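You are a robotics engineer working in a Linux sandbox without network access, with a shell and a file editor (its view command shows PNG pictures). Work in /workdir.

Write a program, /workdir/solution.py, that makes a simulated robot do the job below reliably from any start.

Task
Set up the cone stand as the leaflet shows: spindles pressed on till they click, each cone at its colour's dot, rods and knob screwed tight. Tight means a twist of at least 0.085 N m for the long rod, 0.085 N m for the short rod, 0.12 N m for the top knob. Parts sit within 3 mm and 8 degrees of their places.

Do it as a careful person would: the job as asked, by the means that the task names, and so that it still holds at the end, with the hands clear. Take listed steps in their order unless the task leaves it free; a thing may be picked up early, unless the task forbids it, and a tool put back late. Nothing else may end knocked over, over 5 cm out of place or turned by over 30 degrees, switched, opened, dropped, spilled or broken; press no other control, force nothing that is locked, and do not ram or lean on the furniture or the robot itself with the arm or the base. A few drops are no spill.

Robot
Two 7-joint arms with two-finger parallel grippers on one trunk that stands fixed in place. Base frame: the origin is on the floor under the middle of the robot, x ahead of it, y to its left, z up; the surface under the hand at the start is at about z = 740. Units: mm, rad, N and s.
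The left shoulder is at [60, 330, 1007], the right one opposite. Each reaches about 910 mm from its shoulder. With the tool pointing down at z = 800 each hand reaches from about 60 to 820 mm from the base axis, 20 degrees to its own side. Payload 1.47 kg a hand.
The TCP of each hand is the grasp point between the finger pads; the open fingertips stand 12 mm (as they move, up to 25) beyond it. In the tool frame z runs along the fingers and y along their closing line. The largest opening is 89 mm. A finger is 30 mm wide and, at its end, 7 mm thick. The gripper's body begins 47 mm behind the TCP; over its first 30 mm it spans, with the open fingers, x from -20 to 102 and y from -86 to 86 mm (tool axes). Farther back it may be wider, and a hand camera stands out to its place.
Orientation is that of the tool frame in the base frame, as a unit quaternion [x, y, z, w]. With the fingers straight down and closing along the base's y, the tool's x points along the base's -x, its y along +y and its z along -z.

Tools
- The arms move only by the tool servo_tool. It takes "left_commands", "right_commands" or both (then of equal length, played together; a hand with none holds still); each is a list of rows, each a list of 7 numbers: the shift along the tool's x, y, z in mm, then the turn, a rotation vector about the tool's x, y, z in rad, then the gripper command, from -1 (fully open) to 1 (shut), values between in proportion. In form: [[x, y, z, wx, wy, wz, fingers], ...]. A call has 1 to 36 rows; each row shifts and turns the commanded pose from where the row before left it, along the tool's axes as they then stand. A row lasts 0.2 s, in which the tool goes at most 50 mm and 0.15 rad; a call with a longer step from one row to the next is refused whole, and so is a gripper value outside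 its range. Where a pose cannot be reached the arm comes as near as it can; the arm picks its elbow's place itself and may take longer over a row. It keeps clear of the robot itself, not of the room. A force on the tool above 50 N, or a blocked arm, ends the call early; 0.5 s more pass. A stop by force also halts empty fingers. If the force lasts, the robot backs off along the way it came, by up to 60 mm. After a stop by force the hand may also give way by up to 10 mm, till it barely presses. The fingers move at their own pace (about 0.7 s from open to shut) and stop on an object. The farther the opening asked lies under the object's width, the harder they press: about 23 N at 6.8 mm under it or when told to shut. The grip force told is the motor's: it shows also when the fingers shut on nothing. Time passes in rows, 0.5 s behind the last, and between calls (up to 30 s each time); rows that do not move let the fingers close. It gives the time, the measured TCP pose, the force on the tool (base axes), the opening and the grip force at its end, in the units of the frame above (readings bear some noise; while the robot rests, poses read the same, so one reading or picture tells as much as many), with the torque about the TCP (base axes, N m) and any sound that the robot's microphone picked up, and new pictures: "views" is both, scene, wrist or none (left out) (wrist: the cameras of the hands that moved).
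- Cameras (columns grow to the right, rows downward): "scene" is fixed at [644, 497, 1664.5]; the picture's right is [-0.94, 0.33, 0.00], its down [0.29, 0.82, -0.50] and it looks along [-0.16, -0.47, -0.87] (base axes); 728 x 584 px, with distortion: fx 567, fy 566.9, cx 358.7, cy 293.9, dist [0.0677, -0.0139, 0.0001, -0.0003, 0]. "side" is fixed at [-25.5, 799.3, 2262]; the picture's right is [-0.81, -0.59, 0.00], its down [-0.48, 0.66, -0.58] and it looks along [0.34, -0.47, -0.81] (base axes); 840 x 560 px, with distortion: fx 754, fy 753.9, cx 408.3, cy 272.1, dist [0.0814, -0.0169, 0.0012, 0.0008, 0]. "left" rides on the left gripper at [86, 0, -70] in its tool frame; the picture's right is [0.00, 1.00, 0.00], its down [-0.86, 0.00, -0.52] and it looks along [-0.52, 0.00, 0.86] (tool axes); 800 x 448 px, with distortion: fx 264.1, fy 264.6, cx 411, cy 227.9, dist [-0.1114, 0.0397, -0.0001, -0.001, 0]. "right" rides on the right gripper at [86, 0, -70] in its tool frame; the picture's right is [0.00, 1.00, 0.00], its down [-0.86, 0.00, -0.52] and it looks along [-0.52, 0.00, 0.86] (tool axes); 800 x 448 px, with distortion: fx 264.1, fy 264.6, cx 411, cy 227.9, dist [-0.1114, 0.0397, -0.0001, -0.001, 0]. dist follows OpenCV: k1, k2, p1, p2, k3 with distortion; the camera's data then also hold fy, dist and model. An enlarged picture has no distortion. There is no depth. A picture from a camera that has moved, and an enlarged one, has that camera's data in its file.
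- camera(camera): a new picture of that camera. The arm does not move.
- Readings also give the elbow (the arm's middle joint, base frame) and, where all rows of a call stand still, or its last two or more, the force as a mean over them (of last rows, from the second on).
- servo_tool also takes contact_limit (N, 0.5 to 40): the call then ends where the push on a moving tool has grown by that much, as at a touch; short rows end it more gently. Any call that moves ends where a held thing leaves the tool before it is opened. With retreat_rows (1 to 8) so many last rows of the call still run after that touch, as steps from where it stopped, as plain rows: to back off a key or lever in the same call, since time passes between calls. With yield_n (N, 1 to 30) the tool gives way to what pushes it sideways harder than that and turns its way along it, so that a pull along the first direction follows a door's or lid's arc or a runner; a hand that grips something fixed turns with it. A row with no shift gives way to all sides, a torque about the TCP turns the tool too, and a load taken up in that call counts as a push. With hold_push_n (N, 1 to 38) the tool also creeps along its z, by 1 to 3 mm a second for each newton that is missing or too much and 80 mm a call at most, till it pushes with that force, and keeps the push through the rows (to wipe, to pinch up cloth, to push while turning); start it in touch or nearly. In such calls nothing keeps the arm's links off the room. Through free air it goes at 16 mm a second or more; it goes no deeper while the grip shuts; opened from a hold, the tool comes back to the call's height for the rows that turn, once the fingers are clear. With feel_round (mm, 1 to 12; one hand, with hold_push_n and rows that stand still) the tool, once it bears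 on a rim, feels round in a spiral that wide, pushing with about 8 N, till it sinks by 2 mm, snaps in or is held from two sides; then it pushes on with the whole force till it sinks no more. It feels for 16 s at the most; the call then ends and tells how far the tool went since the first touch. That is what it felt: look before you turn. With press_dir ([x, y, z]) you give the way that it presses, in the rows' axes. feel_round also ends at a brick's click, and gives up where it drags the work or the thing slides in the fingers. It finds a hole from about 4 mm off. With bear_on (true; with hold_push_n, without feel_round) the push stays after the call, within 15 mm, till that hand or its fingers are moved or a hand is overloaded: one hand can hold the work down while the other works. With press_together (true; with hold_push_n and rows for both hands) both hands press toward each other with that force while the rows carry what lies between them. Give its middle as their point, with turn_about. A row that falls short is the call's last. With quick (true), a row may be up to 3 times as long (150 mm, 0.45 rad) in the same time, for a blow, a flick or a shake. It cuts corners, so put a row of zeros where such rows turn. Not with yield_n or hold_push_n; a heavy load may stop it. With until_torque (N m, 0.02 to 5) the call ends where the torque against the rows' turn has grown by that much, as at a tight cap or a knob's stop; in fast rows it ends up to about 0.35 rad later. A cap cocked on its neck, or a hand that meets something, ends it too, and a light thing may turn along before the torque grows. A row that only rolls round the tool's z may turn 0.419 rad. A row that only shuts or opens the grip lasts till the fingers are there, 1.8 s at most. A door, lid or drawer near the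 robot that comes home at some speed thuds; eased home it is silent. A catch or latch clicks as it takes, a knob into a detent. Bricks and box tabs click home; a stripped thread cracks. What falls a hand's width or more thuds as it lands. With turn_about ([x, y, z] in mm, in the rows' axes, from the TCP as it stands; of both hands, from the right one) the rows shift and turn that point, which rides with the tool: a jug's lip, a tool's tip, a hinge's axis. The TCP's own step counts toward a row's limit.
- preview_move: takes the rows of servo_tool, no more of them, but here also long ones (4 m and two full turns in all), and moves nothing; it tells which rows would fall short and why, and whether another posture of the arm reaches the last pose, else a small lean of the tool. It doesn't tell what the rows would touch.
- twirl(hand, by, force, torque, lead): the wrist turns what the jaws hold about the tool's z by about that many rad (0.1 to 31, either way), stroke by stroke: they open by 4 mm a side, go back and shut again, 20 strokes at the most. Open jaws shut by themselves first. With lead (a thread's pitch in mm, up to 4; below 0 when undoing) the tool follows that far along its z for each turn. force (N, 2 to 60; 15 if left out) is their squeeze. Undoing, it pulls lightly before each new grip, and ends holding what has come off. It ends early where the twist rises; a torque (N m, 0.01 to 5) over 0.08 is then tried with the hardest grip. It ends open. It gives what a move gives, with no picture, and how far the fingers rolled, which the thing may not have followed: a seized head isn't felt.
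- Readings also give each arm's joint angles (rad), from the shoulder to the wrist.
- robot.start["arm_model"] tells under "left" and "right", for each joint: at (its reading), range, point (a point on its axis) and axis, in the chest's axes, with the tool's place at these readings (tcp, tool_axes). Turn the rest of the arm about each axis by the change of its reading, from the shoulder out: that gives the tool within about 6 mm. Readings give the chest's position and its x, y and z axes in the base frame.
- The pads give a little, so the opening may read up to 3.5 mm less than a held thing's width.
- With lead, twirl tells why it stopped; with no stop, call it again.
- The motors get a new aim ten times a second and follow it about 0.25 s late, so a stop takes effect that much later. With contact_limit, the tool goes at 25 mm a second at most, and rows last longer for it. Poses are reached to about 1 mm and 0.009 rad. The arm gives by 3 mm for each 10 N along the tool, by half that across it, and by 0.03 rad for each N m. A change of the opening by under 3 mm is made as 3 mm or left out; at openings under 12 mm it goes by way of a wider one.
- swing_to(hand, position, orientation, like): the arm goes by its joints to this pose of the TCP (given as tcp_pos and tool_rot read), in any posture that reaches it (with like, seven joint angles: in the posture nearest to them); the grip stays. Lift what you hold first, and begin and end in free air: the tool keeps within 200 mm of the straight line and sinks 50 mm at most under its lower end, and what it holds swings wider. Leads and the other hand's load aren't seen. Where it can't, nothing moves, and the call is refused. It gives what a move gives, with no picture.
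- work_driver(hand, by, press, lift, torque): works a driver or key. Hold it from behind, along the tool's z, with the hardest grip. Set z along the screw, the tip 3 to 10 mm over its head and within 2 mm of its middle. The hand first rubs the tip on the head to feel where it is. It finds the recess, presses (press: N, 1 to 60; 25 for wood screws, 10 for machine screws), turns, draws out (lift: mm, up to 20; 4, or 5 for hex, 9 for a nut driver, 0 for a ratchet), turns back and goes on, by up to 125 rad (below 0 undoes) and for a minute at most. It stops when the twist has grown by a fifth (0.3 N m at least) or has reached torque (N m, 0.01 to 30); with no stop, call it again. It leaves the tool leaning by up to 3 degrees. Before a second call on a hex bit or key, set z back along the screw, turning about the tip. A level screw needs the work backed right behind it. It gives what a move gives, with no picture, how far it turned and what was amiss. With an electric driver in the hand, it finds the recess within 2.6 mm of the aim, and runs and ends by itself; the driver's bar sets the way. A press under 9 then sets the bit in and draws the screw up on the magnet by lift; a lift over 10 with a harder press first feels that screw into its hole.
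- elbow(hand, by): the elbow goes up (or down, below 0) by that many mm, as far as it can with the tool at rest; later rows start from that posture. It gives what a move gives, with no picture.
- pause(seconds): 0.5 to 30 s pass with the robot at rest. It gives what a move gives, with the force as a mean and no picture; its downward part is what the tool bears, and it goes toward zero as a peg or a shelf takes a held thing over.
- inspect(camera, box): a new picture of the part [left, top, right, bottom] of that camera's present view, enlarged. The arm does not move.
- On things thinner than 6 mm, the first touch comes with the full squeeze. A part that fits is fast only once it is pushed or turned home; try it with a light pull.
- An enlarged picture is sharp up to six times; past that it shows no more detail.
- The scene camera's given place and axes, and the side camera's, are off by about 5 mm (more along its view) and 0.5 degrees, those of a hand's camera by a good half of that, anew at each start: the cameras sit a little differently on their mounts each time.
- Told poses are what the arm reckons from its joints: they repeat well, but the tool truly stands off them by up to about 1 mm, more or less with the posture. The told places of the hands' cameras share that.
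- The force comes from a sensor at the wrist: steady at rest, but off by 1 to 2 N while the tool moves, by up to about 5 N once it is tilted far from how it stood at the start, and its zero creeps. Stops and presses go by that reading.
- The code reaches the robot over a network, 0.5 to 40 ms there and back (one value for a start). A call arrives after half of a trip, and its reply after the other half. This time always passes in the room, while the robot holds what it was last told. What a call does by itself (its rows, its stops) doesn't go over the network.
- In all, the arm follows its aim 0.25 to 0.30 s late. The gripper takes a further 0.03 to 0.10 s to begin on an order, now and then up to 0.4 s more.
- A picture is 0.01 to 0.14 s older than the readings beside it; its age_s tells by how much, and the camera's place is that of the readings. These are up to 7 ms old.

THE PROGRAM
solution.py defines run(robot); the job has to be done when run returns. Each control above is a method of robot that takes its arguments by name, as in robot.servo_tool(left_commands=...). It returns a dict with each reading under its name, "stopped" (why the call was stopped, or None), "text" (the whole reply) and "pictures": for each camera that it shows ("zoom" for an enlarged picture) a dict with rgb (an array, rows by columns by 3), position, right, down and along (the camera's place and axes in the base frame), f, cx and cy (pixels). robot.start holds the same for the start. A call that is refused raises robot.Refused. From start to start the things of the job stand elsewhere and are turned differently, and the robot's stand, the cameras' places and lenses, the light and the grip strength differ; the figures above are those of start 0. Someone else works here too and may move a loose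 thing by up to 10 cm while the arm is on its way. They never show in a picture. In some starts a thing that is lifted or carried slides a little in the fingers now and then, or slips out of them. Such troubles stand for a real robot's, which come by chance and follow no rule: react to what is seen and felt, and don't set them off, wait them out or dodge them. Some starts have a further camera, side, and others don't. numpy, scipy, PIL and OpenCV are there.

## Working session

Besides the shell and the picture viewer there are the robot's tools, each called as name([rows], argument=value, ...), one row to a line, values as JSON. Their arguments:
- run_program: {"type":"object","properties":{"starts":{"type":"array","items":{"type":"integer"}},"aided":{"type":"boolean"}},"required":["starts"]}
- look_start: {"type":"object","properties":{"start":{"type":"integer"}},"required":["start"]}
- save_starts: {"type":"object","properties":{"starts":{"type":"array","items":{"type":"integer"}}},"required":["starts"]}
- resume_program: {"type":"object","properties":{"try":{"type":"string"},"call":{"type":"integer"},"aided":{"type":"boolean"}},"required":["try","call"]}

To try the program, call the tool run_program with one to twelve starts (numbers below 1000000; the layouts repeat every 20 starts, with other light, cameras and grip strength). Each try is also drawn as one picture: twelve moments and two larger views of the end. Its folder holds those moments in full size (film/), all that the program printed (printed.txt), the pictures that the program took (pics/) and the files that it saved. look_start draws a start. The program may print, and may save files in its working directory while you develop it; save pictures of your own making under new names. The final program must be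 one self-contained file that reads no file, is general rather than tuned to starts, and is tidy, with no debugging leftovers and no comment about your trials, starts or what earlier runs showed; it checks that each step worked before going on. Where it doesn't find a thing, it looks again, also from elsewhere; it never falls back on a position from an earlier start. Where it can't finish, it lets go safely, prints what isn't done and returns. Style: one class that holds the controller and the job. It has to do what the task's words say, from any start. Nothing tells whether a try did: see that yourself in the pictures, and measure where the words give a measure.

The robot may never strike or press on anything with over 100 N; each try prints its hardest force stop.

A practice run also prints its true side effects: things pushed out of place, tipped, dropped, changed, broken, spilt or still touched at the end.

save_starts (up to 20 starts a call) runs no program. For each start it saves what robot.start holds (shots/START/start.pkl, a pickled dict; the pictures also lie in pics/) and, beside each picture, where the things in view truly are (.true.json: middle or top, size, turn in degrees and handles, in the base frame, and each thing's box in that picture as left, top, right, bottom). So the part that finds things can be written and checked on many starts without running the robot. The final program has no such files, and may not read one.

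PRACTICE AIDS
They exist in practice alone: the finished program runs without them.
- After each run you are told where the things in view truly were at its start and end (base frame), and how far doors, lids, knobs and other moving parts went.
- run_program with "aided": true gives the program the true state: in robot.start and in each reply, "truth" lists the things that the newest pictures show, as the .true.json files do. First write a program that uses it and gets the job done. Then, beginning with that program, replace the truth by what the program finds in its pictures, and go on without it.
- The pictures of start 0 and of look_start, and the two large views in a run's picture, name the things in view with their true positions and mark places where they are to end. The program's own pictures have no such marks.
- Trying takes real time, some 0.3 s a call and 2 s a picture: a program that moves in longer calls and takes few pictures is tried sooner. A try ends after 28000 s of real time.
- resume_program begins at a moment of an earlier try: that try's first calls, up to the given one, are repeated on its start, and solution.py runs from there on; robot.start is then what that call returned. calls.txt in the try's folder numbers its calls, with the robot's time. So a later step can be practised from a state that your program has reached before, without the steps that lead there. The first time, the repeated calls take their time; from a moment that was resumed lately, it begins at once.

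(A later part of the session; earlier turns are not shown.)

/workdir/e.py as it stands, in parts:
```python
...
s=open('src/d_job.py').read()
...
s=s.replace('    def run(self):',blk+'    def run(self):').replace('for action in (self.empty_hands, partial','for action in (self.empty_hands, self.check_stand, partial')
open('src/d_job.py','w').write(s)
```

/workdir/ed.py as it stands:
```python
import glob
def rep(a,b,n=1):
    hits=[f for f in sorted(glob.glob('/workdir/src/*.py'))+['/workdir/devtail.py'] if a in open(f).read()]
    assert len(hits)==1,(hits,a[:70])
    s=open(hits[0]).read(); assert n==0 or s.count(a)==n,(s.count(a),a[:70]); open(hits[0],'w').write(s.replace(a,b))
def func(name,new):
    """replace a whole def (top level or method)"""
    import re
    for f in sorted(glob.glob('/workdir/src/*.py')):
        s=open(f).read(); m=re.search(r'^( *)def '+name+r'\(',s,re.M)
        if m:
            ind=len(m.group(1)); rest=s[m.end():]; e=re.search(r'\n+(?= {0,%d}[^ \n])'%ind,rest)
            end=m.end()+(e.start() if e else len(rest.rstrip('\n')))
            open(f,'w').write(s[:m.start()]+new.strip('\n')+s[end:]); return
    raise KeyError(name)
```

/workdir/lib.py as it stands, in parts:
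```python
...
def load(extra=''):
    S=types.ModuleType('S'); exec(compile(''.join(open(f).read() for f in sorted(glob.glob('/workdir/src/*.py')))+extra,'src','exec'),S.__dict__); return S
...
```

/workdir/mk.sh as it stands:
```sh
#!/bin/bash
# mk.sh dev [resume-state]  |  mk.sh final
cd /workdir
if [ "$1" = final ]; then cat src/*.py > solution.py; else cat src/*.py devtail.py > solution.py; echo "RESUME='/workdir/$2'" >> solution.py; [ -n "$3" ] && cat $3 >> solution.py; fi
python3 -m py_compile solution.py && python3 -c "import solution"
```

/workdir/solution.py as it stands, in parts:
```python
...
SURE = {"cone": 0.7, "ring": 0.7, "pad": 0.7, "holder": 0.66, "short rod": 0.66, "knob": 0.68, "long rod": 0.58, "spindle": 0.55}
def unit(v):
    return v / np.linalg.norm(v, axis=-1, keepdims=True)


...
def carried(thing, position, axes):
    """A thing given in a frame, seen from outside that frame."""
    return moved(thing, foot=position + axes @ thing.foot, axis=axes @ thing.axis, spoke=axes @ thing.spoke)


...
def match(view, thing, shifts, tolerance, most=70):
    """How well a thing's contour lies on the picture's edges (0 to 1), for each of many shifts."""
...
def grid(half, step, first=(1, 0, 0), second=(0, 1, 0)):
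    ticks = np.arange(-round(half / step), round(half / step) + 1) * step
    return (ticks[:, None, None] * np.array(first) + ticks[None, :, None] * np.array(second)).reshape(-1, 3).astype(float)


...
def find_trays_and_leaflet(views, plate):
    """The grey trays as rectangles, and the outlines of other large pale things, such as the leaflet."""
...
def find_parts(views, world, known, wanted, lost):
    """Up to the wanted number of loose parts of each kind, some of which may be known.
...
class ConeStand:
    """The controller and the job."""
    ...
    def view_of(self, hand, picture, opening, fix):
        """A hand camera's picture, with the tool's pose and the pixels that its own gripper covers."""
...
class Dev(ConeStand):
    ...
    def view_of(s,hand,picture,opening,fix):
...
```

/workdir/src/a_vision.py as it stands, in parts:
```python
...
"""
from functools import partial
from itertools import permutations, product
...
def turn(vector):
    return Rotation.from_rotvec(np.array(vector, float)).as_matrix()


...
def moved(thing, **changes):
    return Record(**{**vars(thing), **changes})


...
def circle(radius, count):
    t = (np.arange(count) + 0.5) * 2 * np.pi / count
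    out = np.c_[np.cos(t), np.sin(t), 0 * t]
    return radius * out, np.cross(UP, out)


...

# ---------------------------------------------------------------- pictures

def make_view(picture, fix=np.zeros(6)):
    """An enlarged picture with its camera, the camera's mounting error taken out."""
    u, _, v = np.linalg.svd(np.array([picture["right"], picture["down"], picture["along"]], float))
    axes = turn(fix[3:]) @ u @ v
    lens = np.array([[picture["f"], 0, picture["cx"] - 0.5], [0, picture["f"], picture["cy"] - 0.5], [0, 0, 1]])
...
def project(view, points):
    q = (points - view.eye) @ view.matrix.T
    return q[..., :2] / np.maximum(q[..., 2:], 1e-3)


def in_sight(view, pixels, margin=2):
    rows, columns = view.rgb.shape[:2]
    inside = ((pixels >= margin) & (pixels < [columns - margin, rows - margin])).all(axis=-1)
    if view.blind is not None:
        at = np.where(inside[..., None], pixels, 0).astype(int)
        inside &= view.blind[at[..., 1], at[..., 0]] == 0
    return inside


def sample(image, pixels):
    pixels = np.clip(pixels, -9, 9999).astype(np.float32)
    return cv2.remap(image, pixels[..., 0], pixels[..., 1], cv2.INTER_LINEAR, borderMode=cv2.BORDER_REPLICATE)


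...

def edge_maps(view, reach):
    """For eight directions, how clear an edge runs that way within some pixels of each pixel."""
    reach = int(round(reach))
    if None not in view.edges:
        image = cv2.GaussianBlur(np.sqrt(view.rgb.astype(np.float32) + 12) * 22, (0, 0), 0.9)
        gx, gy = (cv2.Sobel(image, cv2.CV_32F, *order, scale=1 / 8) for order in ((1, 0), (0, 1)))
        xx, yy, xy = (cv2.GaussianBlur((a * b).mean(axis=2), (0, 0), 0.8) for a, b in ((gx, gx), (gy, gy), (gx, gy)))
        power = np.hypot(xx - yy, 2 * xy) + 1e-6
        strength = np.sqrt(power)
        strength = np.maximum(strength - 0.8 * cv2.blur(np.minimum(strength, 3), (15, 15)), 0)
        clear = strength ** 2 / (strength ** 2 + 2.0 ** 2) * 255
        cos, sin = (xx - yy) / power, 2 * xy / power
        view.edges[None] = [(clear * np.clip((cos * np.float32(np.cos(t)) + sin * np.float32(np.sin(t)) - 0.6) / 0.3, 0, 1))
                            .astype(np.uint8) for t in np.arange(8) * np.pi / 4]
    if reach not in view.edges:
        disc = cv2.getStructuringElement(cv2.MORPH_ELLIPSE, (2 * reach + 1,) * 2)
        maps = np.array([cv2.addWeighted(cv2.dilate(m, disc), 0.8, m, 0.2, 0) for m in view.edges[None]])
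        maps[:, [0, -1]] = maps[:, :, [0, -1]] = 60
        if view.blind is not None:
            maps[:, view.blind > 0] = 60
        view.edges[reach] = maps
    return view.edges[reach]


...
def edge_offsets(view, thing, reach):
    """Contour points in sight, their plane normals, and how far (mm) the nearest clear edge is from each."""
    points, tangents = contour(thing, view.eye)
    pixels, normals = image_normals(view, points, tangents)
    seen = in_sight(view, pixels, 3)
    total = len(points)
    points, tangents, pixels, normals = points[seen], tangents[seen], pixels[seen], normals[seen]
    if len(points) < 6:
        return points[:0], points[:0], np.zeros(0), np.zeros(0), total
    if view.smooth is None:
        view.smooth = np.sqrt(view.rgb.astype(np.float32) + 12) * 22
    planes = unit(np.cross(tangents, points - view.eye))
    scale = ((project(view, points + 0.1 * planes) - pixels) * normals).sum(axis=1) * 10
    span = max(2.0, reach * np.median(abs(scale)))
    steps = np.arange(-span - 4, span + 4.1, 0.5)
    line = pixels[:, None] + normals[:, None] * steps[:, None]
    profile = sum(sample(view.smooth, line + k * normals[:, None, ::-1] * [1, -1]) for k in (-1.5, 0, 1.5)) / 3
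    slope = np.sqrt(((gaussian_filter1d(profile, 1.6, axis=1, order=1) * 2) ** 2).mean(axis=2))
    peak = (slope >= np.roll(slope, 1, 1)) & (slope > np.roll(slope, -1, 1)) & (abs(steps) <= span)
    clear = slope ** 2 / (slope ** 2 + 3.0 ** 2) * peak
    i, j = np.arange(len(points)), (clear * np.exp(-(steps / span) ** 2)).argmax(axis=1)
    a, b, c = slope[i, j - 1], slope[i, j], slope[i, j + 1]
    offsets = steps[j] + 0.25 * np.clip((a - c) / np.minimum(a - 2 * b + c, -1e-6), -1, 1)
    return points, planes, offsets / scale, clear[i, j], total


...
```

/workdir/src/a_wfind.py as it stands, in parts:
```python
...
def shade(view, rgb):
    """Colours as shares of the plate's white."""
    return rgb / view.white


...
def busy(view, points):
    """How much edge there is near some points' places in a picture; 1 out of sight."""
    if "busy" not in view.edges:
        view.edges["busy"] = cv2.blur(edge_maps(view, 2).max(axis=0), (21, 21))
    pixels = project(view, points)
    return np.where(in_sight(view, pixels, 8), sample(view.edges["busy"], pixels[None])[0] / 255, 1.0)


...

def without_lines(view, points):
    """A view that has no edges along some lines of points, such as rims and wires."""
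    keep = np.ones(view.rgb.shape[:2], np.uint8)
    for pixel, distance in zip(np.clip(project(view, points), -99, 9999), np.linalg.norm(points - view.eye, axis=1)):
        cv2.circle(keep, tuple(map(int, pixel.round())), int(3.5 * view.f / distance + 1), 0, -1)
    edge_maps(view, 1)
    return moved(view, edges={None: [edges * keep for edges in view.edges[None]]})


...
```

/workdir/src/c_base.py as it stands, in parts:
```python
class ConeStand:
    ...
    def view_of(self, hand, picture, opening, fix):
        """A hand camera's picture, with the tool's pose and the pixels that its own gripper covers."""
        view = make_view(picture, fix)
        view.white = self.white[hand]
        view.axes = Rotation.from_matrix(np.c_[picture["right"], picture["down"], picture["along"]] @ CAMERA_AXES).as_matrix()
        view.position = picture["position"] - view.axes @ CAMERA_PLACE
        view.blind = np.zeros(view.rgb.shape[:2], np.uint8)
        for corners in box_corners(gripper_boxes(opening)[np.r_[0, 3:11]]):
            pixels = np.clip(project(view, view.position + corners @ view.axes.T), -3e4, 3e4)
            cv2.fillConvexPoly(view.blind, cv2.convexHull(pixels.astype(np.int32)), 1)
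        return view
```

```bash
cd /workdir; cat fake.py | head -40; cat > t20.py <<'EOF'
import sys,pickle,time,resource,numpy as np
import solution as S
from solution import *
run,st,a,b=sys.argv[1],sys.argv[2],int(sys.argv[3]),int(sys.argv[4]); lost=sys.argv[5] if len(sys.argv)>5 else None
d=pickle.load(open(f'runs/{run}/st/{st}.pkl','rb')); c=ConeStand.__new__(ConeStand); c.__dict__.update(d)
views=[]
for i in range(a,b+1):
    hand,pic,op,fix,white,hold,truth,n=pickle.load(open(f'runs/{run}/v/{i:03d}.pkl','rb')); pic['rgb']=cv2.imdecode(pic['rgb'],1); c.white[hand]=white
    views.append(c.view_of(hand,pic,op,fix))
mem=lambda:resource.getrusage(0).ru_maxrss/1024
print(len(views),views[0].rgb.shape,'mem',mem()); t=time.time()
c.world.trays,c.world.walls=find_trays_and_leaflet(views,c.world.plate); print('trays',len(c.world.trays),time.time()-t,mem(),[list(v.edges) for v in views[:3]]); t=time.time()
wanted={k:sum(s.kind==k for s in c.steps) for k in SURE}
L=find_parts(views,c.world,[],wanted,lost); print('parts',len(L),time.time()-t,mem(),[list(v.edges) for v in views[:3]])
print(sorted((t.kind[:3],*np.round(t.foot).astype(int).tolist(),round(t.score,2)) for t in L))
EOF
grep -n "survey\|===== 125" runs/026_start12/log.txt | head -3; OMP_NUM_THREADS=1 python3 t20.py 026_start12 125 20 35 2>&1 | tail; python3 - <<'EOF'
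import pickle
print([(i,pickle.load(open(f'/workdir/runs/026_start12/v/{i:03d}.pkl','rb'))[7]) for i in range(20,46)])
EOF
```

```text
"""offline planning harness"""
import lib,pickle,numpy as np
from scipy.spatial.transform import Rotation
S=lib.load()
class Fake(S.ConeStand):
    def __init__(s,snap):
        s.__dict__.update(pickle.load(open(f'/workdir/runs/{snap}.pkl','rb'))); s.now={}; s.path=[]; s.clicked=False
        if not hasattr(s.world,'easel'): s.world.easel=np.vstack([S.easel_points(w,740) for w in s.world.walls])
        for h in S.SIDES: s.put(h,*s.aim[h]); s.now[h+'_opening']=(1-s.jaws[h])/2*88.7
    def put(s,h,p,A):
        s.now[h+'_tcp_pos']=np.array(p); s.now[h+'_tool_rot']=Rotation.from_matrix(A).as_quat(); s.now[h+'_joint angles']=S.posture(h,p,A); s.aim[h]=(np.array(p),A)
    def call(s,*a,**k): pass
    def swing_arm(s,h,stop): s.put(h,*S.stop_pose(h,stop)); s.path.append(stop[0].round().astype(int).tolist())
    def move(s,h,p,A=None,**k): s.put(h,p,s.aim[h][1] if A is None else A); return {'stopped':None}
    def set_jaws(s,h,o): s.now[h+'_opening']=o; s.jaws[h]=1-2*o/88.7
    def grab(s,h,thing,style):
        g=style(thing); s.park(S.OTHER[h]); s.put(h,g.position,g.axes); s.now[h+'_opening']=g.width
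        s.holds[h]=S.moved(S.hold_of(thing,g.position,g.axes),width=g.width,covered=g.covered); s.world.loose=[t for t in s.world.loose if t is not thing]
30:===== survey 57
86:===== 125 spindle for the blue corner real 115 
462:===== survey 515
16 (448, 800, 3) mem 120.62890625
trays 1 0.9333899021148682 388.38671875 [[], [], []]
parts 14 31.005149841308594 570.55078125 [[None, 3, 4, 2, 1], [None, 3, 2, 1], [None, 4, 5, 3, 1, 2]]
[('con', 727, -312, 740, 0.95), ('con', 798, -402, 740, 0.92), ('hol', 568, 266, 747, 0.85), ('hol', 574, 313, 747, 0.84), ('hol', 604, 89, 747, 0.85), ('hol', 743, 266, 740, 0.78), ('pad', 494, 311, 747, 0.9), ('pad', 497, 232, 747, 0.89), ('pad', 499, 154, 747, 0.89), ('pad', 502, 76, 747, 0.89), ('spi', 644, 315, 746, 0.79), ('spi', 739, 208, 750, 0.7), ('spi', 759, 111, 751, 0.67), ('spi', 778, 166, 749, 0.7)]
[(20, 57), (21, 57), (22, 57), (23, 57), (24, 57), (25, 57), (26, 66), (27, 70), (28, 73), (29, 77), (30, 80), (31, 84), (32, 87), (33, 91), (34, 100), (35, 104), (36, 107), (37, 111), (38, 114), (39, 118), (40, 121), (41, 125), (42, 134), (43, 136), (44, 154), (45, 156)]
```

```bash
cd /workdir; cat > e.py <<'EOF'
from ed import *
func('top_view','''
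def top_view(views, centre, step):
    """The median colour, over some views, of a level grid of points; NaN where none shows it."""
    x, y = np.meshgrid(np.arange(-420, 421, step), np.arange(-760, 761, step), indexing="ij")
    points, strips = centre + np.dstack([x, y, 0 * x]), []
    for strip in np.array_split(points, 16):
        layers = np.sort([np.where(in_sight(view, pixels)[..., None], shade(view, sample(view.rgb, pixels)), np.inf)
                          for view in views for pixels in [project(view, strip)]], axis=0)
        count = np.isfinite(layers[..., :1]).sum(axis=0)
        strips.append(np.where(count > 0, np.take_along_axis(layers, (np.maximum(count - 1, 0) // 2)[None], 0)[0], np.nan))
    return points, np.vstack(strips)
''')
EOF
OMP_NUM_THREADS=1 python3 t20.py 026_start12 125 26 41 2>&1 | cut -c1-200; python3 e.py; ./mk.sh dev;  OMP_NUM_THREADS=1 python3 t20.py 026_start12 125 26 41 2>&1 | cut -c1-200
```

```text
16 (448, 800, 3) mem 121.0546875
trays 2 1.3557453155517578 388.66796875 [[], [], [None, 2, 1]]
parts 20 12.413126707077026 552.359375 [[None, 2, 3, 1, 0], [None, 2, 3, 1], [None, 2, 1, 3]]
[('con', 627, -249, 746, 0.96), ('con', 656, -496, 746, 0.91), ('con', 728, -312, 740, 0.96), ('con', 798, -402, 740, 0.93), ('hol', 568, 266, 747, 0.85), ('hol', 574, 313, 747, 0.84), ('hol', 604, 89
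16 (448, 800, 3) mem 121.14453125
trays 2 1.0438411235809326 245.8671875 [[], [], [None, 2, 1]]
parts 20 12.290818691253662 550.88671875 [[None, 2, 3, 1, 0], [None, 2, 3, 1], [None, 2, 1, 3]]
[('con', 627, -249, 746, 0.96), ('con', 656, -496, 746, 0.91), ('con', 728, -312, 740, 0.96), ('con', 798, -402, 740, 0.93), ('hol', 568, 266, 747, 0.85), ('hol', 574, 313, 747, 0.84), ('hol', 604, 89
```

```bash
cd /workdir; cat > e.py <<'EOF'
from ed import *
func('edge_maps','''
def edge_strengths(rgb):
    """For eight directions, how clear an edge runs that way at each pixel."""
    image = cv2.GaussianBlur(evened(rgb), (0, 0), 0.9)
    gx, gy = (cv2.Sobel(image, cv2.CV_32F, *order, scale=1 / 8) for order in ((1, 0), (0, 1)))
    xx, yy, xy = (cv2.GaussianBlur((a * b).mean(axis=2), (0, 0), 0.8) for a, b in ((gx, gx), (gy, gy), (gx, gy)))
    power = np.hypot(xx - yy, 2 * xy) + 1e-6
    strength = np.sqrt(power)
    strength = np.maximum(strength - 0.8 * cv2.blur(np.minimum(strength, 3), (15, 15)), 0)
    clear = strength ** 2 / (strength ** 2 + 2.0 ** 2) * 255
    cos, sin = (xx - yy) / power, 2 * xy / power
    return [(clear * np.clip((cos * np.float32(np.cos(t)) + sin * np.float32(np.sin(t)) - 0.6) / 0.3, 0, 1)).astype(np.uint8)
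            for t in np.arange(8) * np.pi / 4]


def edge_maps(view, reach):
    """How clear an edge runs each way within some pixels of each pixel. The maps are large, so only a few are kept."""
    reach = int(round(reach))
    maps = RECENT_MAPS.pop((view.key, reach), None)
    if maps is None:
        disc = cv2.getStructuringElement(cv2.MORPH_ELLIPSE, (2 * reach + 1,) * 2)
        edges = [strengths * view.heeded for strengths in view.edges()]
        maps = np.array([cv2.addWeighted(cv2.dilate(m, disc), 0.8, m, 0.2, 0) for m in edges])
        maps[:, [0, -1]] = maps[:, :, [0, -1]] = 60
        np.copyto(maps, 60, where=view.blind > 0)
    RECENT_MAPS[view.key, reach] = maps
    if len(RECENT_MAPS) > 24:
        del RECENT_MAPS[next(iter(RECENT_MAPS))]
    return maps
''')
rep('''def edge_strengths(rgb):''','''def evened(rgb):
    """Brightness on a scale that gives dark and light parts about equally strong edges."""
    return np.sqrt(rgb.astype(np.float32) + 12) * 22


def edge_strengths(rgb):''')
func('make_view','''
def make_view(picture, fix):
    """An enlarged picture with its camera, the camera's mounting error taken out.

    `blind` marks pixels that show nothing of the table; `heeded` marks those whose edges count.
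    """
    u, _, v = np.linalg.svd(np.array([picture["right"], picture["down"], picture["along"]], float))
    axes, rgb = turn(fix[3:]) @ u @ v, np.ascontiguousarray(picture["rgb"])
    lens = np.array([[picture["f"], 0, picture["cx"] - 0.5], [0, picture["f"], picture["cy"] - 0.5], [0, 0, 1]])
    return Record(picture=picture, rgb=rgb, f=picture["f"], matrix=lens @ axes, key=object(),
                  eye=np.array(picture["position"], float) + (u @ v).T @ fix[:3], blind=np.zeros(rgb.shape[:2], np.uint8),
                  heeded=np.uint8(1), edges=lru_cache(1)(partial(edge_strengths, rgb)), busy=None)
''')
rep('''# ---------------------------------------------------------------- pictures

''','''# ---------------------------------------------------------------- pictures

RECENT_MAPS = {}


''')
rep('from functools import partial','from functools import lru_cache, partial')
func('in_sight','''
def in_sight(view, pixels, margin=2):
    rows, columns = view.rgb.shape[:2]
    framed = ((pixels >= margin) & (pixels < [columns - margin, rows - margin])).all(axis=-1)
    at = np.where(framed[..., None], pixels, 0).astype(int)
    return framed & (view.blind[at[..., 1], at[..., 0]] == 0)
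''')
rep('''    if view.smooth is None:
        view.smooth = np.sqrt(view.rgb.astype(np.float32) + 12) * 22
''','')
rep('sum(sample(view.smooth, line + k * normals[:, None, ::-1] * [1, -1]) for k','sum(evened(sample(view.rgb, line + k * normals[:, None, ::-1] * [1, -1])) for k')
rep('''    if "busy" not in view.edges:
        view.edges["busy"] = cv2.blur''','''    if view.busy is None:
        view.busy = cv2.blur''')
rep('sample(view.edges["busy"],','sample(view.busy,')
func('without_lines','''
def without_lines(view, points):
    """A view that has no edges along some lines of points, such as rims and wires."""
    heeded = np.ones(view.rgb.shape[:2], np.uint8)
    for pixel, distance in zip(np.clip(project(view, points), -99, 9999), np.linalg.norm(points - view.eye, axis=1)):
        cv2.circle(heeded, tuple(map(int, pixel.round())), int(3.5 * view.f / distance + 1), 0, -1)
    return moved(view, heeded=heeded, key=object(), busy=None)
''')
rep('''        view.blind = np.zeros(view.rgb.shape[:2], np.uint8)
''','')
EOF
python3 e.py; ./mk.sh dev; sed -i 's/,\[list(v.edges) for v in views\[:3\]\]//g' t20.py; OMP_NUM_THREADS=1 python3 t20.py 026_start12 125 26 41 2>&1 | cut -c1-400; W=200 ./lg 027_start6 | grep -E "^=====|MISHAP|put_down|SHORTFALL" | awk '{$1="";print}' | cut -c1-70 | paste -s -d'|' | fold -w 4000
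```

```text
16 (448, 800, 3) mem 120.9296875
trays 2 1.0689435005187988 242.33984375
parts 20 13.516980648040771 268.7890625
[('con', 627, -249, 746, 0.96), ('con', 656, -496, 746, 0.91), ('con', 728, -312, 740, 0.97), ('con', 798, -402, 740, 0.93), ('hol', 568, 266, 747, 0.85), ('hol', 574, 313, 747, 0.85), ('hol', 604, 89, 747, 0.91), ('hol', 743, 266, 740, 0.79), ('kno', 517, -321, 746, 0.77), ('lon', 560, -260, 746, 0.61), ('pad', 494, 311, 747, 0.9), ('pad', 497, 232, 747, 0.89), ('pad', 499, 154, 747, 0.89), ('pad
 survey 57| 124 spindle for the blue corner real 708| MISHAP 172 the spindle slipped out of the fingers| recover 172| survey 181| 288 spindle for the blue corner real 842| 355 spindle for the green corner real 899| 427 spindle for the red corner real 950| MISHAP 479 the spindle slipped out of the fingers| recover 479| survey 490| 597 spindle for the red corner real 1087| 666 spindle for the yellow corner real 1151| MISHAP 691 the fingers met something beside the spindle| recover 691| survey 708| 810 spindle for the yellow corner real 1322|| 896 pad for the blue corner real 1414| 929 pad for the green corner real 1453| 960 pad for the red corner real 1487| 993 pad for the yellow corner real 1519| 1024 holder for the blue corner real 1546| MISHAP 1044 the holder slipped out of the fingers| recover 1044| survey 1056| 1164 holder for the blue corner real 1662| 1191 holder for the green corner real 1688| 1221 holder for the red corner real 1714| MISHAP 1235 the holder slipped out of the fingers| recover 1235| survey 1253| 1361 holder for the red corner real 1823| 1390 holder for the yellow corner real 1854| 1414 long rod real 1875| MISHAP 1432 the long rod slipped out of the fingers| recover 1432| survey 1442| 1549 long rod real 1976| 1639 short rod real 2126|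 1728 cone for the blue corner real 2274| MISHAP 1743 the cone slipped out of the fingers| recover 1743| survey 1753| 1860 cone for the blue corner real 2377| MISHAP 1885 the fingers met something beside the cone| recover 1885| survey 1902| 2009 cone for the blue corner real 2501| 2085 cone for the green corner real 2565| 2119 cone for the red corner real 2593| 2150 cone for the yellow corner real 2619| 2185 ring real 2647| MISHAP 2202 the ring slipped out of the fingers| recover 2202| survey 2212| 2331 ring real 2748| 2360 knob real 2779| MISHAP 2375 the knob slipped out of the fingers| recover 2375| survey 2386| 2520 knob real 2898
```

```bash
cd /workdir; W=150 ./lg 027_start6 2505 | grep -v swing | awk '/servo/{printf "%s z%s F%s Tz%s o%s j%s %s %s| ",$1,$4,$6,$8,$10,$12,$15,$17; next} {print "\n"$0}' | sed 's/z\[[0-9.-]*,[0-9.-]*,/z/g; s/\] F/ F/g' | fold -w 3000 | cut -c1-5000
```

```text
  plate [606.3 -35.7 753.7] 0.053 trays 2 walls 2

    knob  [ 456.3 -266.9  746.1] [-0.0,0.0,1.0] 0.79 

===== 2520 knob real 2898 

  plan right right [ 456.3 -266.9  746.1] [-0.0,0.0,1.0] cost 0.4 {'spin': 3.32,'lean': 0.0} lean 0 True
2521 z967.4 F[-0.1,1.0,0.8] Tz-0.06 o45.5 j0.288  | 
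  settle knob [439] play 0.0 d [ 0.1  0.4 -0. ] axis [-0.0,0.0,1.0] score 0.79 
2527 z826.2 F[0.3,0.9,0.3] Tz0.04 o45.5 j-0.021  | 2528 z826.2 F[0.3,0.6,0.2] Tz0.03 o45.5 j-0.007  | 2529 z826.2 F[0.2,0.7,0.1] Tz0.04 o45.5 j-0.012  | 2530 z772.4 F[0.3,1.0,0.3] Tz0.05 o45.5 j0.007 cont=5 | 2531 z772.5 F[0.3,0.8,0.4] Tz0.05 o27.4 j0.007  | 2532 z802.5 F[0.0,0.9,0.2] Tz0.03 o27.4 j-0.003 cont=6 | 
  settle short rod [441] play 0 d [0.4 0.3 0. ] axis [-0.0,-0.0,1.0] score 0.53 
2539 z979.5 F[0.0,1.1,0.4] Tz0.03 o27.4 j-0.028  | 2540 z977.3 F[0.3,0.8,0.1] Tz0.03 o27.4 j-0.028  | 2541 z978.4 F[0.2,0.8,-0.1] Tz0.03 o27.4 j-0.021  | 2542 z962.0 F[-0.1,0.7,0.4] Tz0.03 o27.4 j-0.019 cont=4 7| 
  rise 6.1 xy [ 0.6 -0.1]
2543 z961.6 F[0.4,1.5,3.0] Tz0.05 o27.4 j2.272 hold=3 | 2544 z960.1 F[0.3,0.8,0.2] Tz0.04 o37.4 j2.272  | 2545 z959.6 F[0.1,1.0,-0.2] Tz0.04 o37.4 j-2.288  | 2546 z959.7 F[0.3,0.9,0.3] Tz0.03 o37.4 j-2.295  | 2547 z962.1 F[0.3,0.6,0.2] Tz0.04 o37.4 j-2.283  | 2548 z962.6 F[0.3,0.7,0.2] Tz0.04 o37.4 j-2.299  | 2549 z962.4 F[0.2,0.6,0.2] Tz0.04 o27.8 j-2.299  | 2550 z961.5 F[1.5,0.1,2.8] Tz0.03 o27.8 j2.128 hold=3 | 2551 z960.2 F[0.1,1.1,0.2] Tz0.04 o37.7 j2.128  | 2552 z960.6 F[0.3,0.9,0.4] Tz0.03 o37.7 j-2.429  | 2553 z960.3 F[-0.2,0.7,-0.1] Tz0.04 o37.7 j-2.435  | 2554 z962.1 F[0.3,0.9,0.1] Tz0.05 o37.7 j-2.423  | 2555 z962.1 F[0.1,0.9,0.5] Tz0.04 o37.7 j-2.424  | 2556 z962.0 F[0.0,1.3,0.4] Tz0.05 o27.8 j-2.428  | 2557 z961.3 F[0.3,1.5,3.0] Tz0.06 o27.8 j2.138 hold=3 | 2558 z960.1 F[0.3,1.1,0.3] Tz0.04 o37.7 j2.133  | 2559 z960.0 F[0.2,1.5,0.3] Tz0.03 o37.7 j-2.428  | 2560 z960.5 F[0.2,0.9,0.2] Tz0.04 o37.7 j-2.436  | 2561 z961.4 F[0.4,0.9,0.4] Tz0.04 o37.7 j-2.433  | 2562 z961.6 F[0.2,1.1,0.2] Tz0.04 o37.7 j-2.436  | 2563 z961.5 F[0.4,1.1,0.4] Tz0.05 o27.8 j-2.433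  | 2564 z960.7 F[0.1,1.6,3.5] Tz0.05 o27.8 j2.135 hold=3 | 2565 z959.7 F[0.3,1.0,0.4] Tz0.04 o37.4 j2.129  | 2566 z959.5 F[0.2,0.9,0.0] Tz0.03 o37.4 j-2.431  | 2567 z959.6 F[0.2,1.2,0.4] Tz0.04 o37.4 j-2.442  | 2568 z961.0 F[0.2,1.1,0.4] Tz0.05 o37.4 j-2.436  | 2569 z961.0 F[0.9,1.8,0.7] Tz0.04 o37.4 j-2.428  | 2570 z960.9 F[0.5,1.6,0.4] Tz0.02 o27.8 j-2.429  | 2571 z960.3 F[0.3,1.5,0.9] Tz0.04 o27.8 j2.128 hold=3 | 2572 z960.2 F[0.3,1.2,0.2] Tz0.04 o37.7 j2.128  | 2573 z959.5 F[0.1,1.1,0.3] Tz0.04 o37.7 j-2.426  | 2574 z959.5 F[0.3,1.3,0.2] Tz0.04 o37.7 j-2.438  | 2575 z960.5 F[0.2,1.0,0.3] Tz0.04 o37.7 j-2.438  | 2576 z960.7 F[0.3,1.0,0.3] Tz0.04 o37.7 j-2.438  | 2577 z962.1 F[0.3,1.0,2.5] Tz0.04 o27.8 j-2.435  | 2578 z961.1 F[2.2,0.8,3.0] Tz0.04 o27.8 j2.129 hold=3 | 2579 z959.9 F[0.2,1.1,0.3] Tz0.04 o37.4 j2.129  | 2580 z960.5 F[0.5,1.4,-0.1] Tz0.04 o37.4 j-2.435  | 2581 z960.7 F[0.4,1.2,0.2] Tz0.04 o37.4 j-2.433  | 2582 z960.8 F[0.3,1.0,0.2] Tz0.04 o37.4 j-2.433  | 2583 z961.8 F[0.4,1.1,0.2] Tz0.04 o37.4 j-2.435  | 2584 z961.8 F[-1.2,0.3,0.8] Tz0.02 o27.8 j-2.435  | 2585 z960.7 F[0.4,-1.9,3.1] Tz0.06 o27.8 j2.131 hold=3 | 2586 z959.3 F[0.4,1.1,0.3] Tz0.05 o37.7 j2.129  | 2587 z959.6 F[0.4,1.8,0.8] Tz0.03 o37.7 j-2.436  | 2588 z959.5 F[0.2,1.2,0.2] Tz0.04 o37.7 j-2.44  | 2589 z961.2 F[0.5,1.3,0.3] Tz0.04 o37.7 j-2.447  | 2590 z961.1 F[0.4,1.0,0.3] Tz0.03 o37.7 j-2.445  | 2591 z961.1 F[0.9,2.4,0.3] Tz0.05 o27.8 j-2.438  | 2592 z960.4 F[2.2,1.3,3.1] Tz0.02 o27.8 j2.115 hold=3 | 2593 z959.1 F[0.4,1.0,0.2] Tz0.04 o37.7 j2.115  | 2594 z959.2 F[0.4,1.6,0.6] Tz0.05 o37.7 j-2.442  | 2595 z959.1 F[0.5,1.2,0.3] Tz0.05 o37.7 j-2.44  | 2596 z961.3 F[0.5,1.3,0.2] Tz0.04 o37.7 j-2.445  | 2597 z960.6 F[0.4,1.1,0.2] Tz0.05 o37.7 j-2.435  | 2598 z960.5 F[0.4,0.7,0.5] Tz0.05 o27.4 j-2.435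  | 2599 z960.3 F[0.2,1.3,1.3] Tz-0.01 o27.4 j-0.749 hold=3 STOP| 2600 z960.3 F[0.4,1.1,0.3] Tz0.11 o27.4 j-0.70
3  | 2601 z960.2 F[0.4,1.0,0.2] Tz0.1 o27.4 j-0.66  | 2602 z960.2 F[0.3,1.2,0.3] Tz0.12 o27.4 j-0.611  | 2603 z960.2 F[0.4,1.2,0.3] Tz0.13 o27.4 j-0.562  | 2604 z960.2 F[0.3,1.1,0.5] Tz0.16 o27.4 j-0.518  | 2605 z960.3 F[0.6,1.2,0.3] Tz0.05 o37.4 j-0.51  | 2606 z960.5 F[0.4,1.2,0.5] Tz0.04 o37.4 j-2.414  | 2607 z960.3 F[0.3,1.3,0.4] Tz0.05 o37.4 j-2.41  | 2608 z960.1 F[0.5,1.2,0.3] Tz0.04 o37.4 j-2.417  | 2609 z961.0 F[0.4,1.4,0.3] Tz0.05 o37.4 j-2.421  | 2610 z961.2 F[0.4,0.3,0.7] Tz0.04 o27.8 j-2.421  | 2611 z961.1 F[1.0,0.7,0.7] Tz-0.05 o27.4 j-2.402 hold=3 STOP| 2612 z961.1 F[0.8,0.9,0.5] Tz0.15 o27.4 j-2.36  | 2613 z961.1 F[0.7,0.7,0.3] Tz0.17 o27.4 j-2.314  | 2614 z961.1 F[0.5,1.3,0.3] Tz0.05 o37.4 j-2.314  | 2615 z961.5 F[0.4,1.1,0.6] Tz0.05 o37.4 j-2.688  | 2616 z961.6 F[0.3,0.7,0.1] Tz0.04 o37.4 j-2.683  | 2617 z961.7 F[1.0,0.8,0.3] Tz0.06 o37.4 j-2.693  | 2618 z961.1 F[0.8,0.7,0.0] Tz0.05 o37.4 j-2.681  | 2619 z961.2 F[0.5,1.0,0.4] Tz0.05 o27.4 j-2.683  | 2620 z961.2 F[0.7,1.1,0.4] Tz-0.07 o27.4 j-2.658 hold=3 STOP| 2621 z961.2 F[0.5,1.1,0.3] Tz0.18 o27.4 j-2.618  | 2622 z961.2 F[0.4,1.1,0.3] Tz0.05 o37.7 j-2.616  | 
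```

```bash
cd /workdir; W=150 ./lg 027_start2 | awk '/===== [0-9]+ long rod/{f=1} /===== [0-9]+ short rod/{f=0} f' | grep -E "=====|MISHAP|settle|plan|HOLD|rise|put_down|FORCED|long rod" | cut -c1-140
```

```text
===== 737 long rod real 1238 
  plan right right [ 511.2 -200.3  745.9] [0.0,0.0,1.0] cost 0.0 {'spin': 3.49,'lean': 0.0} lean 0 True
  settle long rod [125] play 0.0 d [0.4 0.5 0. ] axis [-0.0,0.0,1.0] score 0.77 
!!!!! MISHAP 758 the long rod slid in the fingers
===== recover 758
  put_down
  settle long rod [128,129] play 1.5 d [ 0.1 -4.  -1.3] axis [-0.06,0.01,1.0] score 0.06 
===== survey 775
    long rod  [457.2  -1.2 739.7] [-0.0,0.0,1.0] 0.68 
===== 882 long rod real 1397 
  plan right right [457.2  -1.2 739.7] [-0.0,0.0,1.0] cost 0.0 {'spin': 3.84,'lean': 0.0} lean 0 True
  settle long rod [156] play 0.0 d [-0.5  0.   0. ] axis [-0.0,0.0,1.0] score 0.60 
!!!!! MISHAP 898 the long rod slid in the fingers
===== recover 898
  put_down
  settle long rod [159,160] play 1.5 d [ 0.7 -3.2  0.4] axis [-0.05,0.07,1.0] score 0.08 
===== survey 916
    long rod  [434.7 -62.7 739.8] [0.0,-0.0,1.0] 0.62 
===== 1023 long rod real 1524 
  plan right right [434.7 -62.7 739.8] [0.0,-0.0,1.0] cost 0.0 {'spin': 3.84,'lean': 0.0} lean 0 True
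  settle long rod [187] play 0.0 d [-0.4  0.2  0. ] axis [-0.0,0.0,1.0] score 0.75 
!!!!! MISHAP 1040 the long rod slid in the fingers
===== recover 1040
  put_down
  settle long rod [190,191] play 1.5 d [ -3.  -11.4  -0.5] axis [0.14,0.14,0.98] score 0.10 
===== survey 1058
    long rod  [475.7 157.4 745.9] [-0.0,0.0,1.0] 0.66 
===== 1165 long rod real 1644 
  plan right right [475.7 157.4 745.9] [-0.0,0.0,1.0] cost 0.0 {'spin': 4.01,'lean': 0.0} lean 0 True
  settle long rod [218] play 0.0 d [-0.5  0.6 -0. ] axis [-0.0,0.0,1.0] score 0.74 
!!!!! MISHAP 1184 the long rod slid in the fingers
===== recover 1184
  put_down
  settle long rod [221,222] play 1.5 d [-3.4 -8.8  0.4] axis [-0.01,0.13,0.99] score 0.07 
===== survey 1204
    long rod  [535.5 157.5 745.7] [0.0,0.0,1.0] 0.66 
===== 1311 long rod real 1760 
  plan left left [535.5 157.5 745.7] [0.0,0.0,1.0] cost 0.0 {'spin': 2.79,'lean': 0.0} lean 0 True
  settle long rod [249] play 0.0 d [0. 0. 0.] axis [0.0,0.0,1.0] score 0.75 
  FORCED DROP long rod
!!!!! MISHAP 1327 the long rod slipped out of the fingers
===== recover 1327
  settle long rod [251,252] play 1.5 d [-3.4 -4.6 -0.3] axis [0.12,0.13,0.98] score 0.08 
===== survey 1341
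    long rod  [535.3 158.2 745.6] [-0.0,0.0,1.0] 0.67 
===== 1448 long rod real 1868 
  plan left left [535.3 158.2 745.6] [-0.0,0.0,1.0] cost 0.0 {'spin': 2.79,'lean': 0.0} lean 0 True
  settle long rod [279] play 0.0 d [-0.2 -0.3  0. ] axis [-0.0,0.0,1.0] score 0.75 
  settle centre stud [281] play 0 d [-0.1 -0.4 -0. ] axis [0.0,0.0,1.0] score 0.64 
  rise 5.7 xy [0.3 0.7]
```

```bash
cd /workdir; cat vw.py; cat > t21.py <<'EOF'
import sys,glob,pickle,numpy as np,re
import solution as S
from solution import *
def views(run):
    for f in sorted(glob.glob(f'runs/{run}/v/[0-9]*.pkl')):
        d=pickle.load(open(f,'rb'))
        if d[5] is not None: yield int(f[-7:-4]),d
c=ConeStand.__new__(ConeStand); c.white={}
for run in sys.argv[1:]:
    out=[];last=-9
    for i,(hand,pic,op,fix,white,hold,truth,n) in views(run):
        if i==last+1: continue
        last=i
        pic['rgb']=cv2.imdecode(pic['rgb'],1); c.white[hand]=white; view=c.view_of(hand,pic,op,fix)
        thing, sideways = moved(carried(hold, view.position, view.axes), shown=(-1, 19)), view.axes[:, 1]
        across = unit(np.cross(sideways, thing.foot - view.eye))
        shifts = grid(12, 0.25, across, sideways); shifts = shifts[abs(shifts @ sideways) < 1.1]
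        scores = match(view, thing, shifts, 0.45, 150); near=abs(shifts@across)<2.5
        b=shifts[scores.argmax()]@across
        if scores.max()<0.55 or abs(b)>1.5: out.append(f"{i}:{hold.kind} {scores.max():.2f}@{b:.1f} near {scores[near].max():.2f}")
    print(run,*out,sep=' | ')
EOF
OMP_NUM_THREADS=1 python3 t21.py 027_start{2,6} 026_start{12,14,19,0,5,8} 025_start{9,10,16,18}; python3 vw.py 027_start2 126 157 188 280
```

```text
"""vw.py run id... : logged views with their fits"""
import lib,viz,sys,pickle,os,cv2,numpy as np
S=lib.load()
def view(run,i):
    hand,pic,opening,fix,white,hold,truth,n=pickle.load(open(f'/workdir/runs/{run}/v/{i:03d}.pkl','rb')); pic['rgb']=cv2.imdecode(pic['rgb'],1)
    c=S.ConeStand.__new__(S.ConeStand); c.white={hand:white}; v=c.view_of(hand,pic,opening,fix); v.hold,v.truth,v.hand,v.opening,v.n=hold,truth,hand,opening,n; return v
def fit(run,i):
    for j in (i,i+1):
        f=f'/workdir/runs/{run}/v/fit{j:03d}.pkl'
        if os.path.exists(f):
            r=pickle.load(open(f,'rb'))
            if i in r[0]: return r
if __name__=='__main__':
    ims=[]
    for a in sys.argv[1:]:
        if not a.isdigit(): run=a; continue
        v=view(run,int(a)); r=fit(run,int(a)); T=([r[2]] if r else [])+([S.carried(v.hold,v.position,v.axes)] if v.hold else [])
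        ims.append(viz.draw(S,v,T,label=a))
    viz.sheet(ims,2 if len(ims)<5 else 3,'pics/a.png',1 if len(ims)<3 else .8 if len(ims)<5 else .62)
027_start2 | 126:long rod 0.34@-10.2 near 0.34 | 157:long rod 0.37@-12.0 near 0.35 | 188:long rod 0.37@-12.0 near 0.33 | 219:long rod 0.39@-12.0 near 0.32
027_start6 | 358:cone 0.97@2.2 near 0.97
026_start12 | 172:cone 0.92@-2.2 near 0.92
026_start14
026_start19 | 189:knob 0.49@6.2 near 0.27
026_start0 | 125:long rod 0.54@-0.8 near 0.54
026_start5 | 120:spindle 0.71@-2.0 near 0.71 | 123:pad 0.66@-1.7 near 0.66 | 169:cone 0.93@-1.7 near 0.93 | 181:knob 0.47@-3.0 near 0.44
026_start8 | 46:spindle 0.70@-2.0 near 0.70 | 145:cone 0.94@-1.8 near 0.94 | 149:cone 0.90@-2.0 near 0.90 | 157:knob 0.68@-1.5 near 0.68
025_start9
025_start10
025_start16 | 133:cone 0.93@-1.5 near 0.93
025_start18 | 49:spindle 0.51@1.8 near 0.51
```

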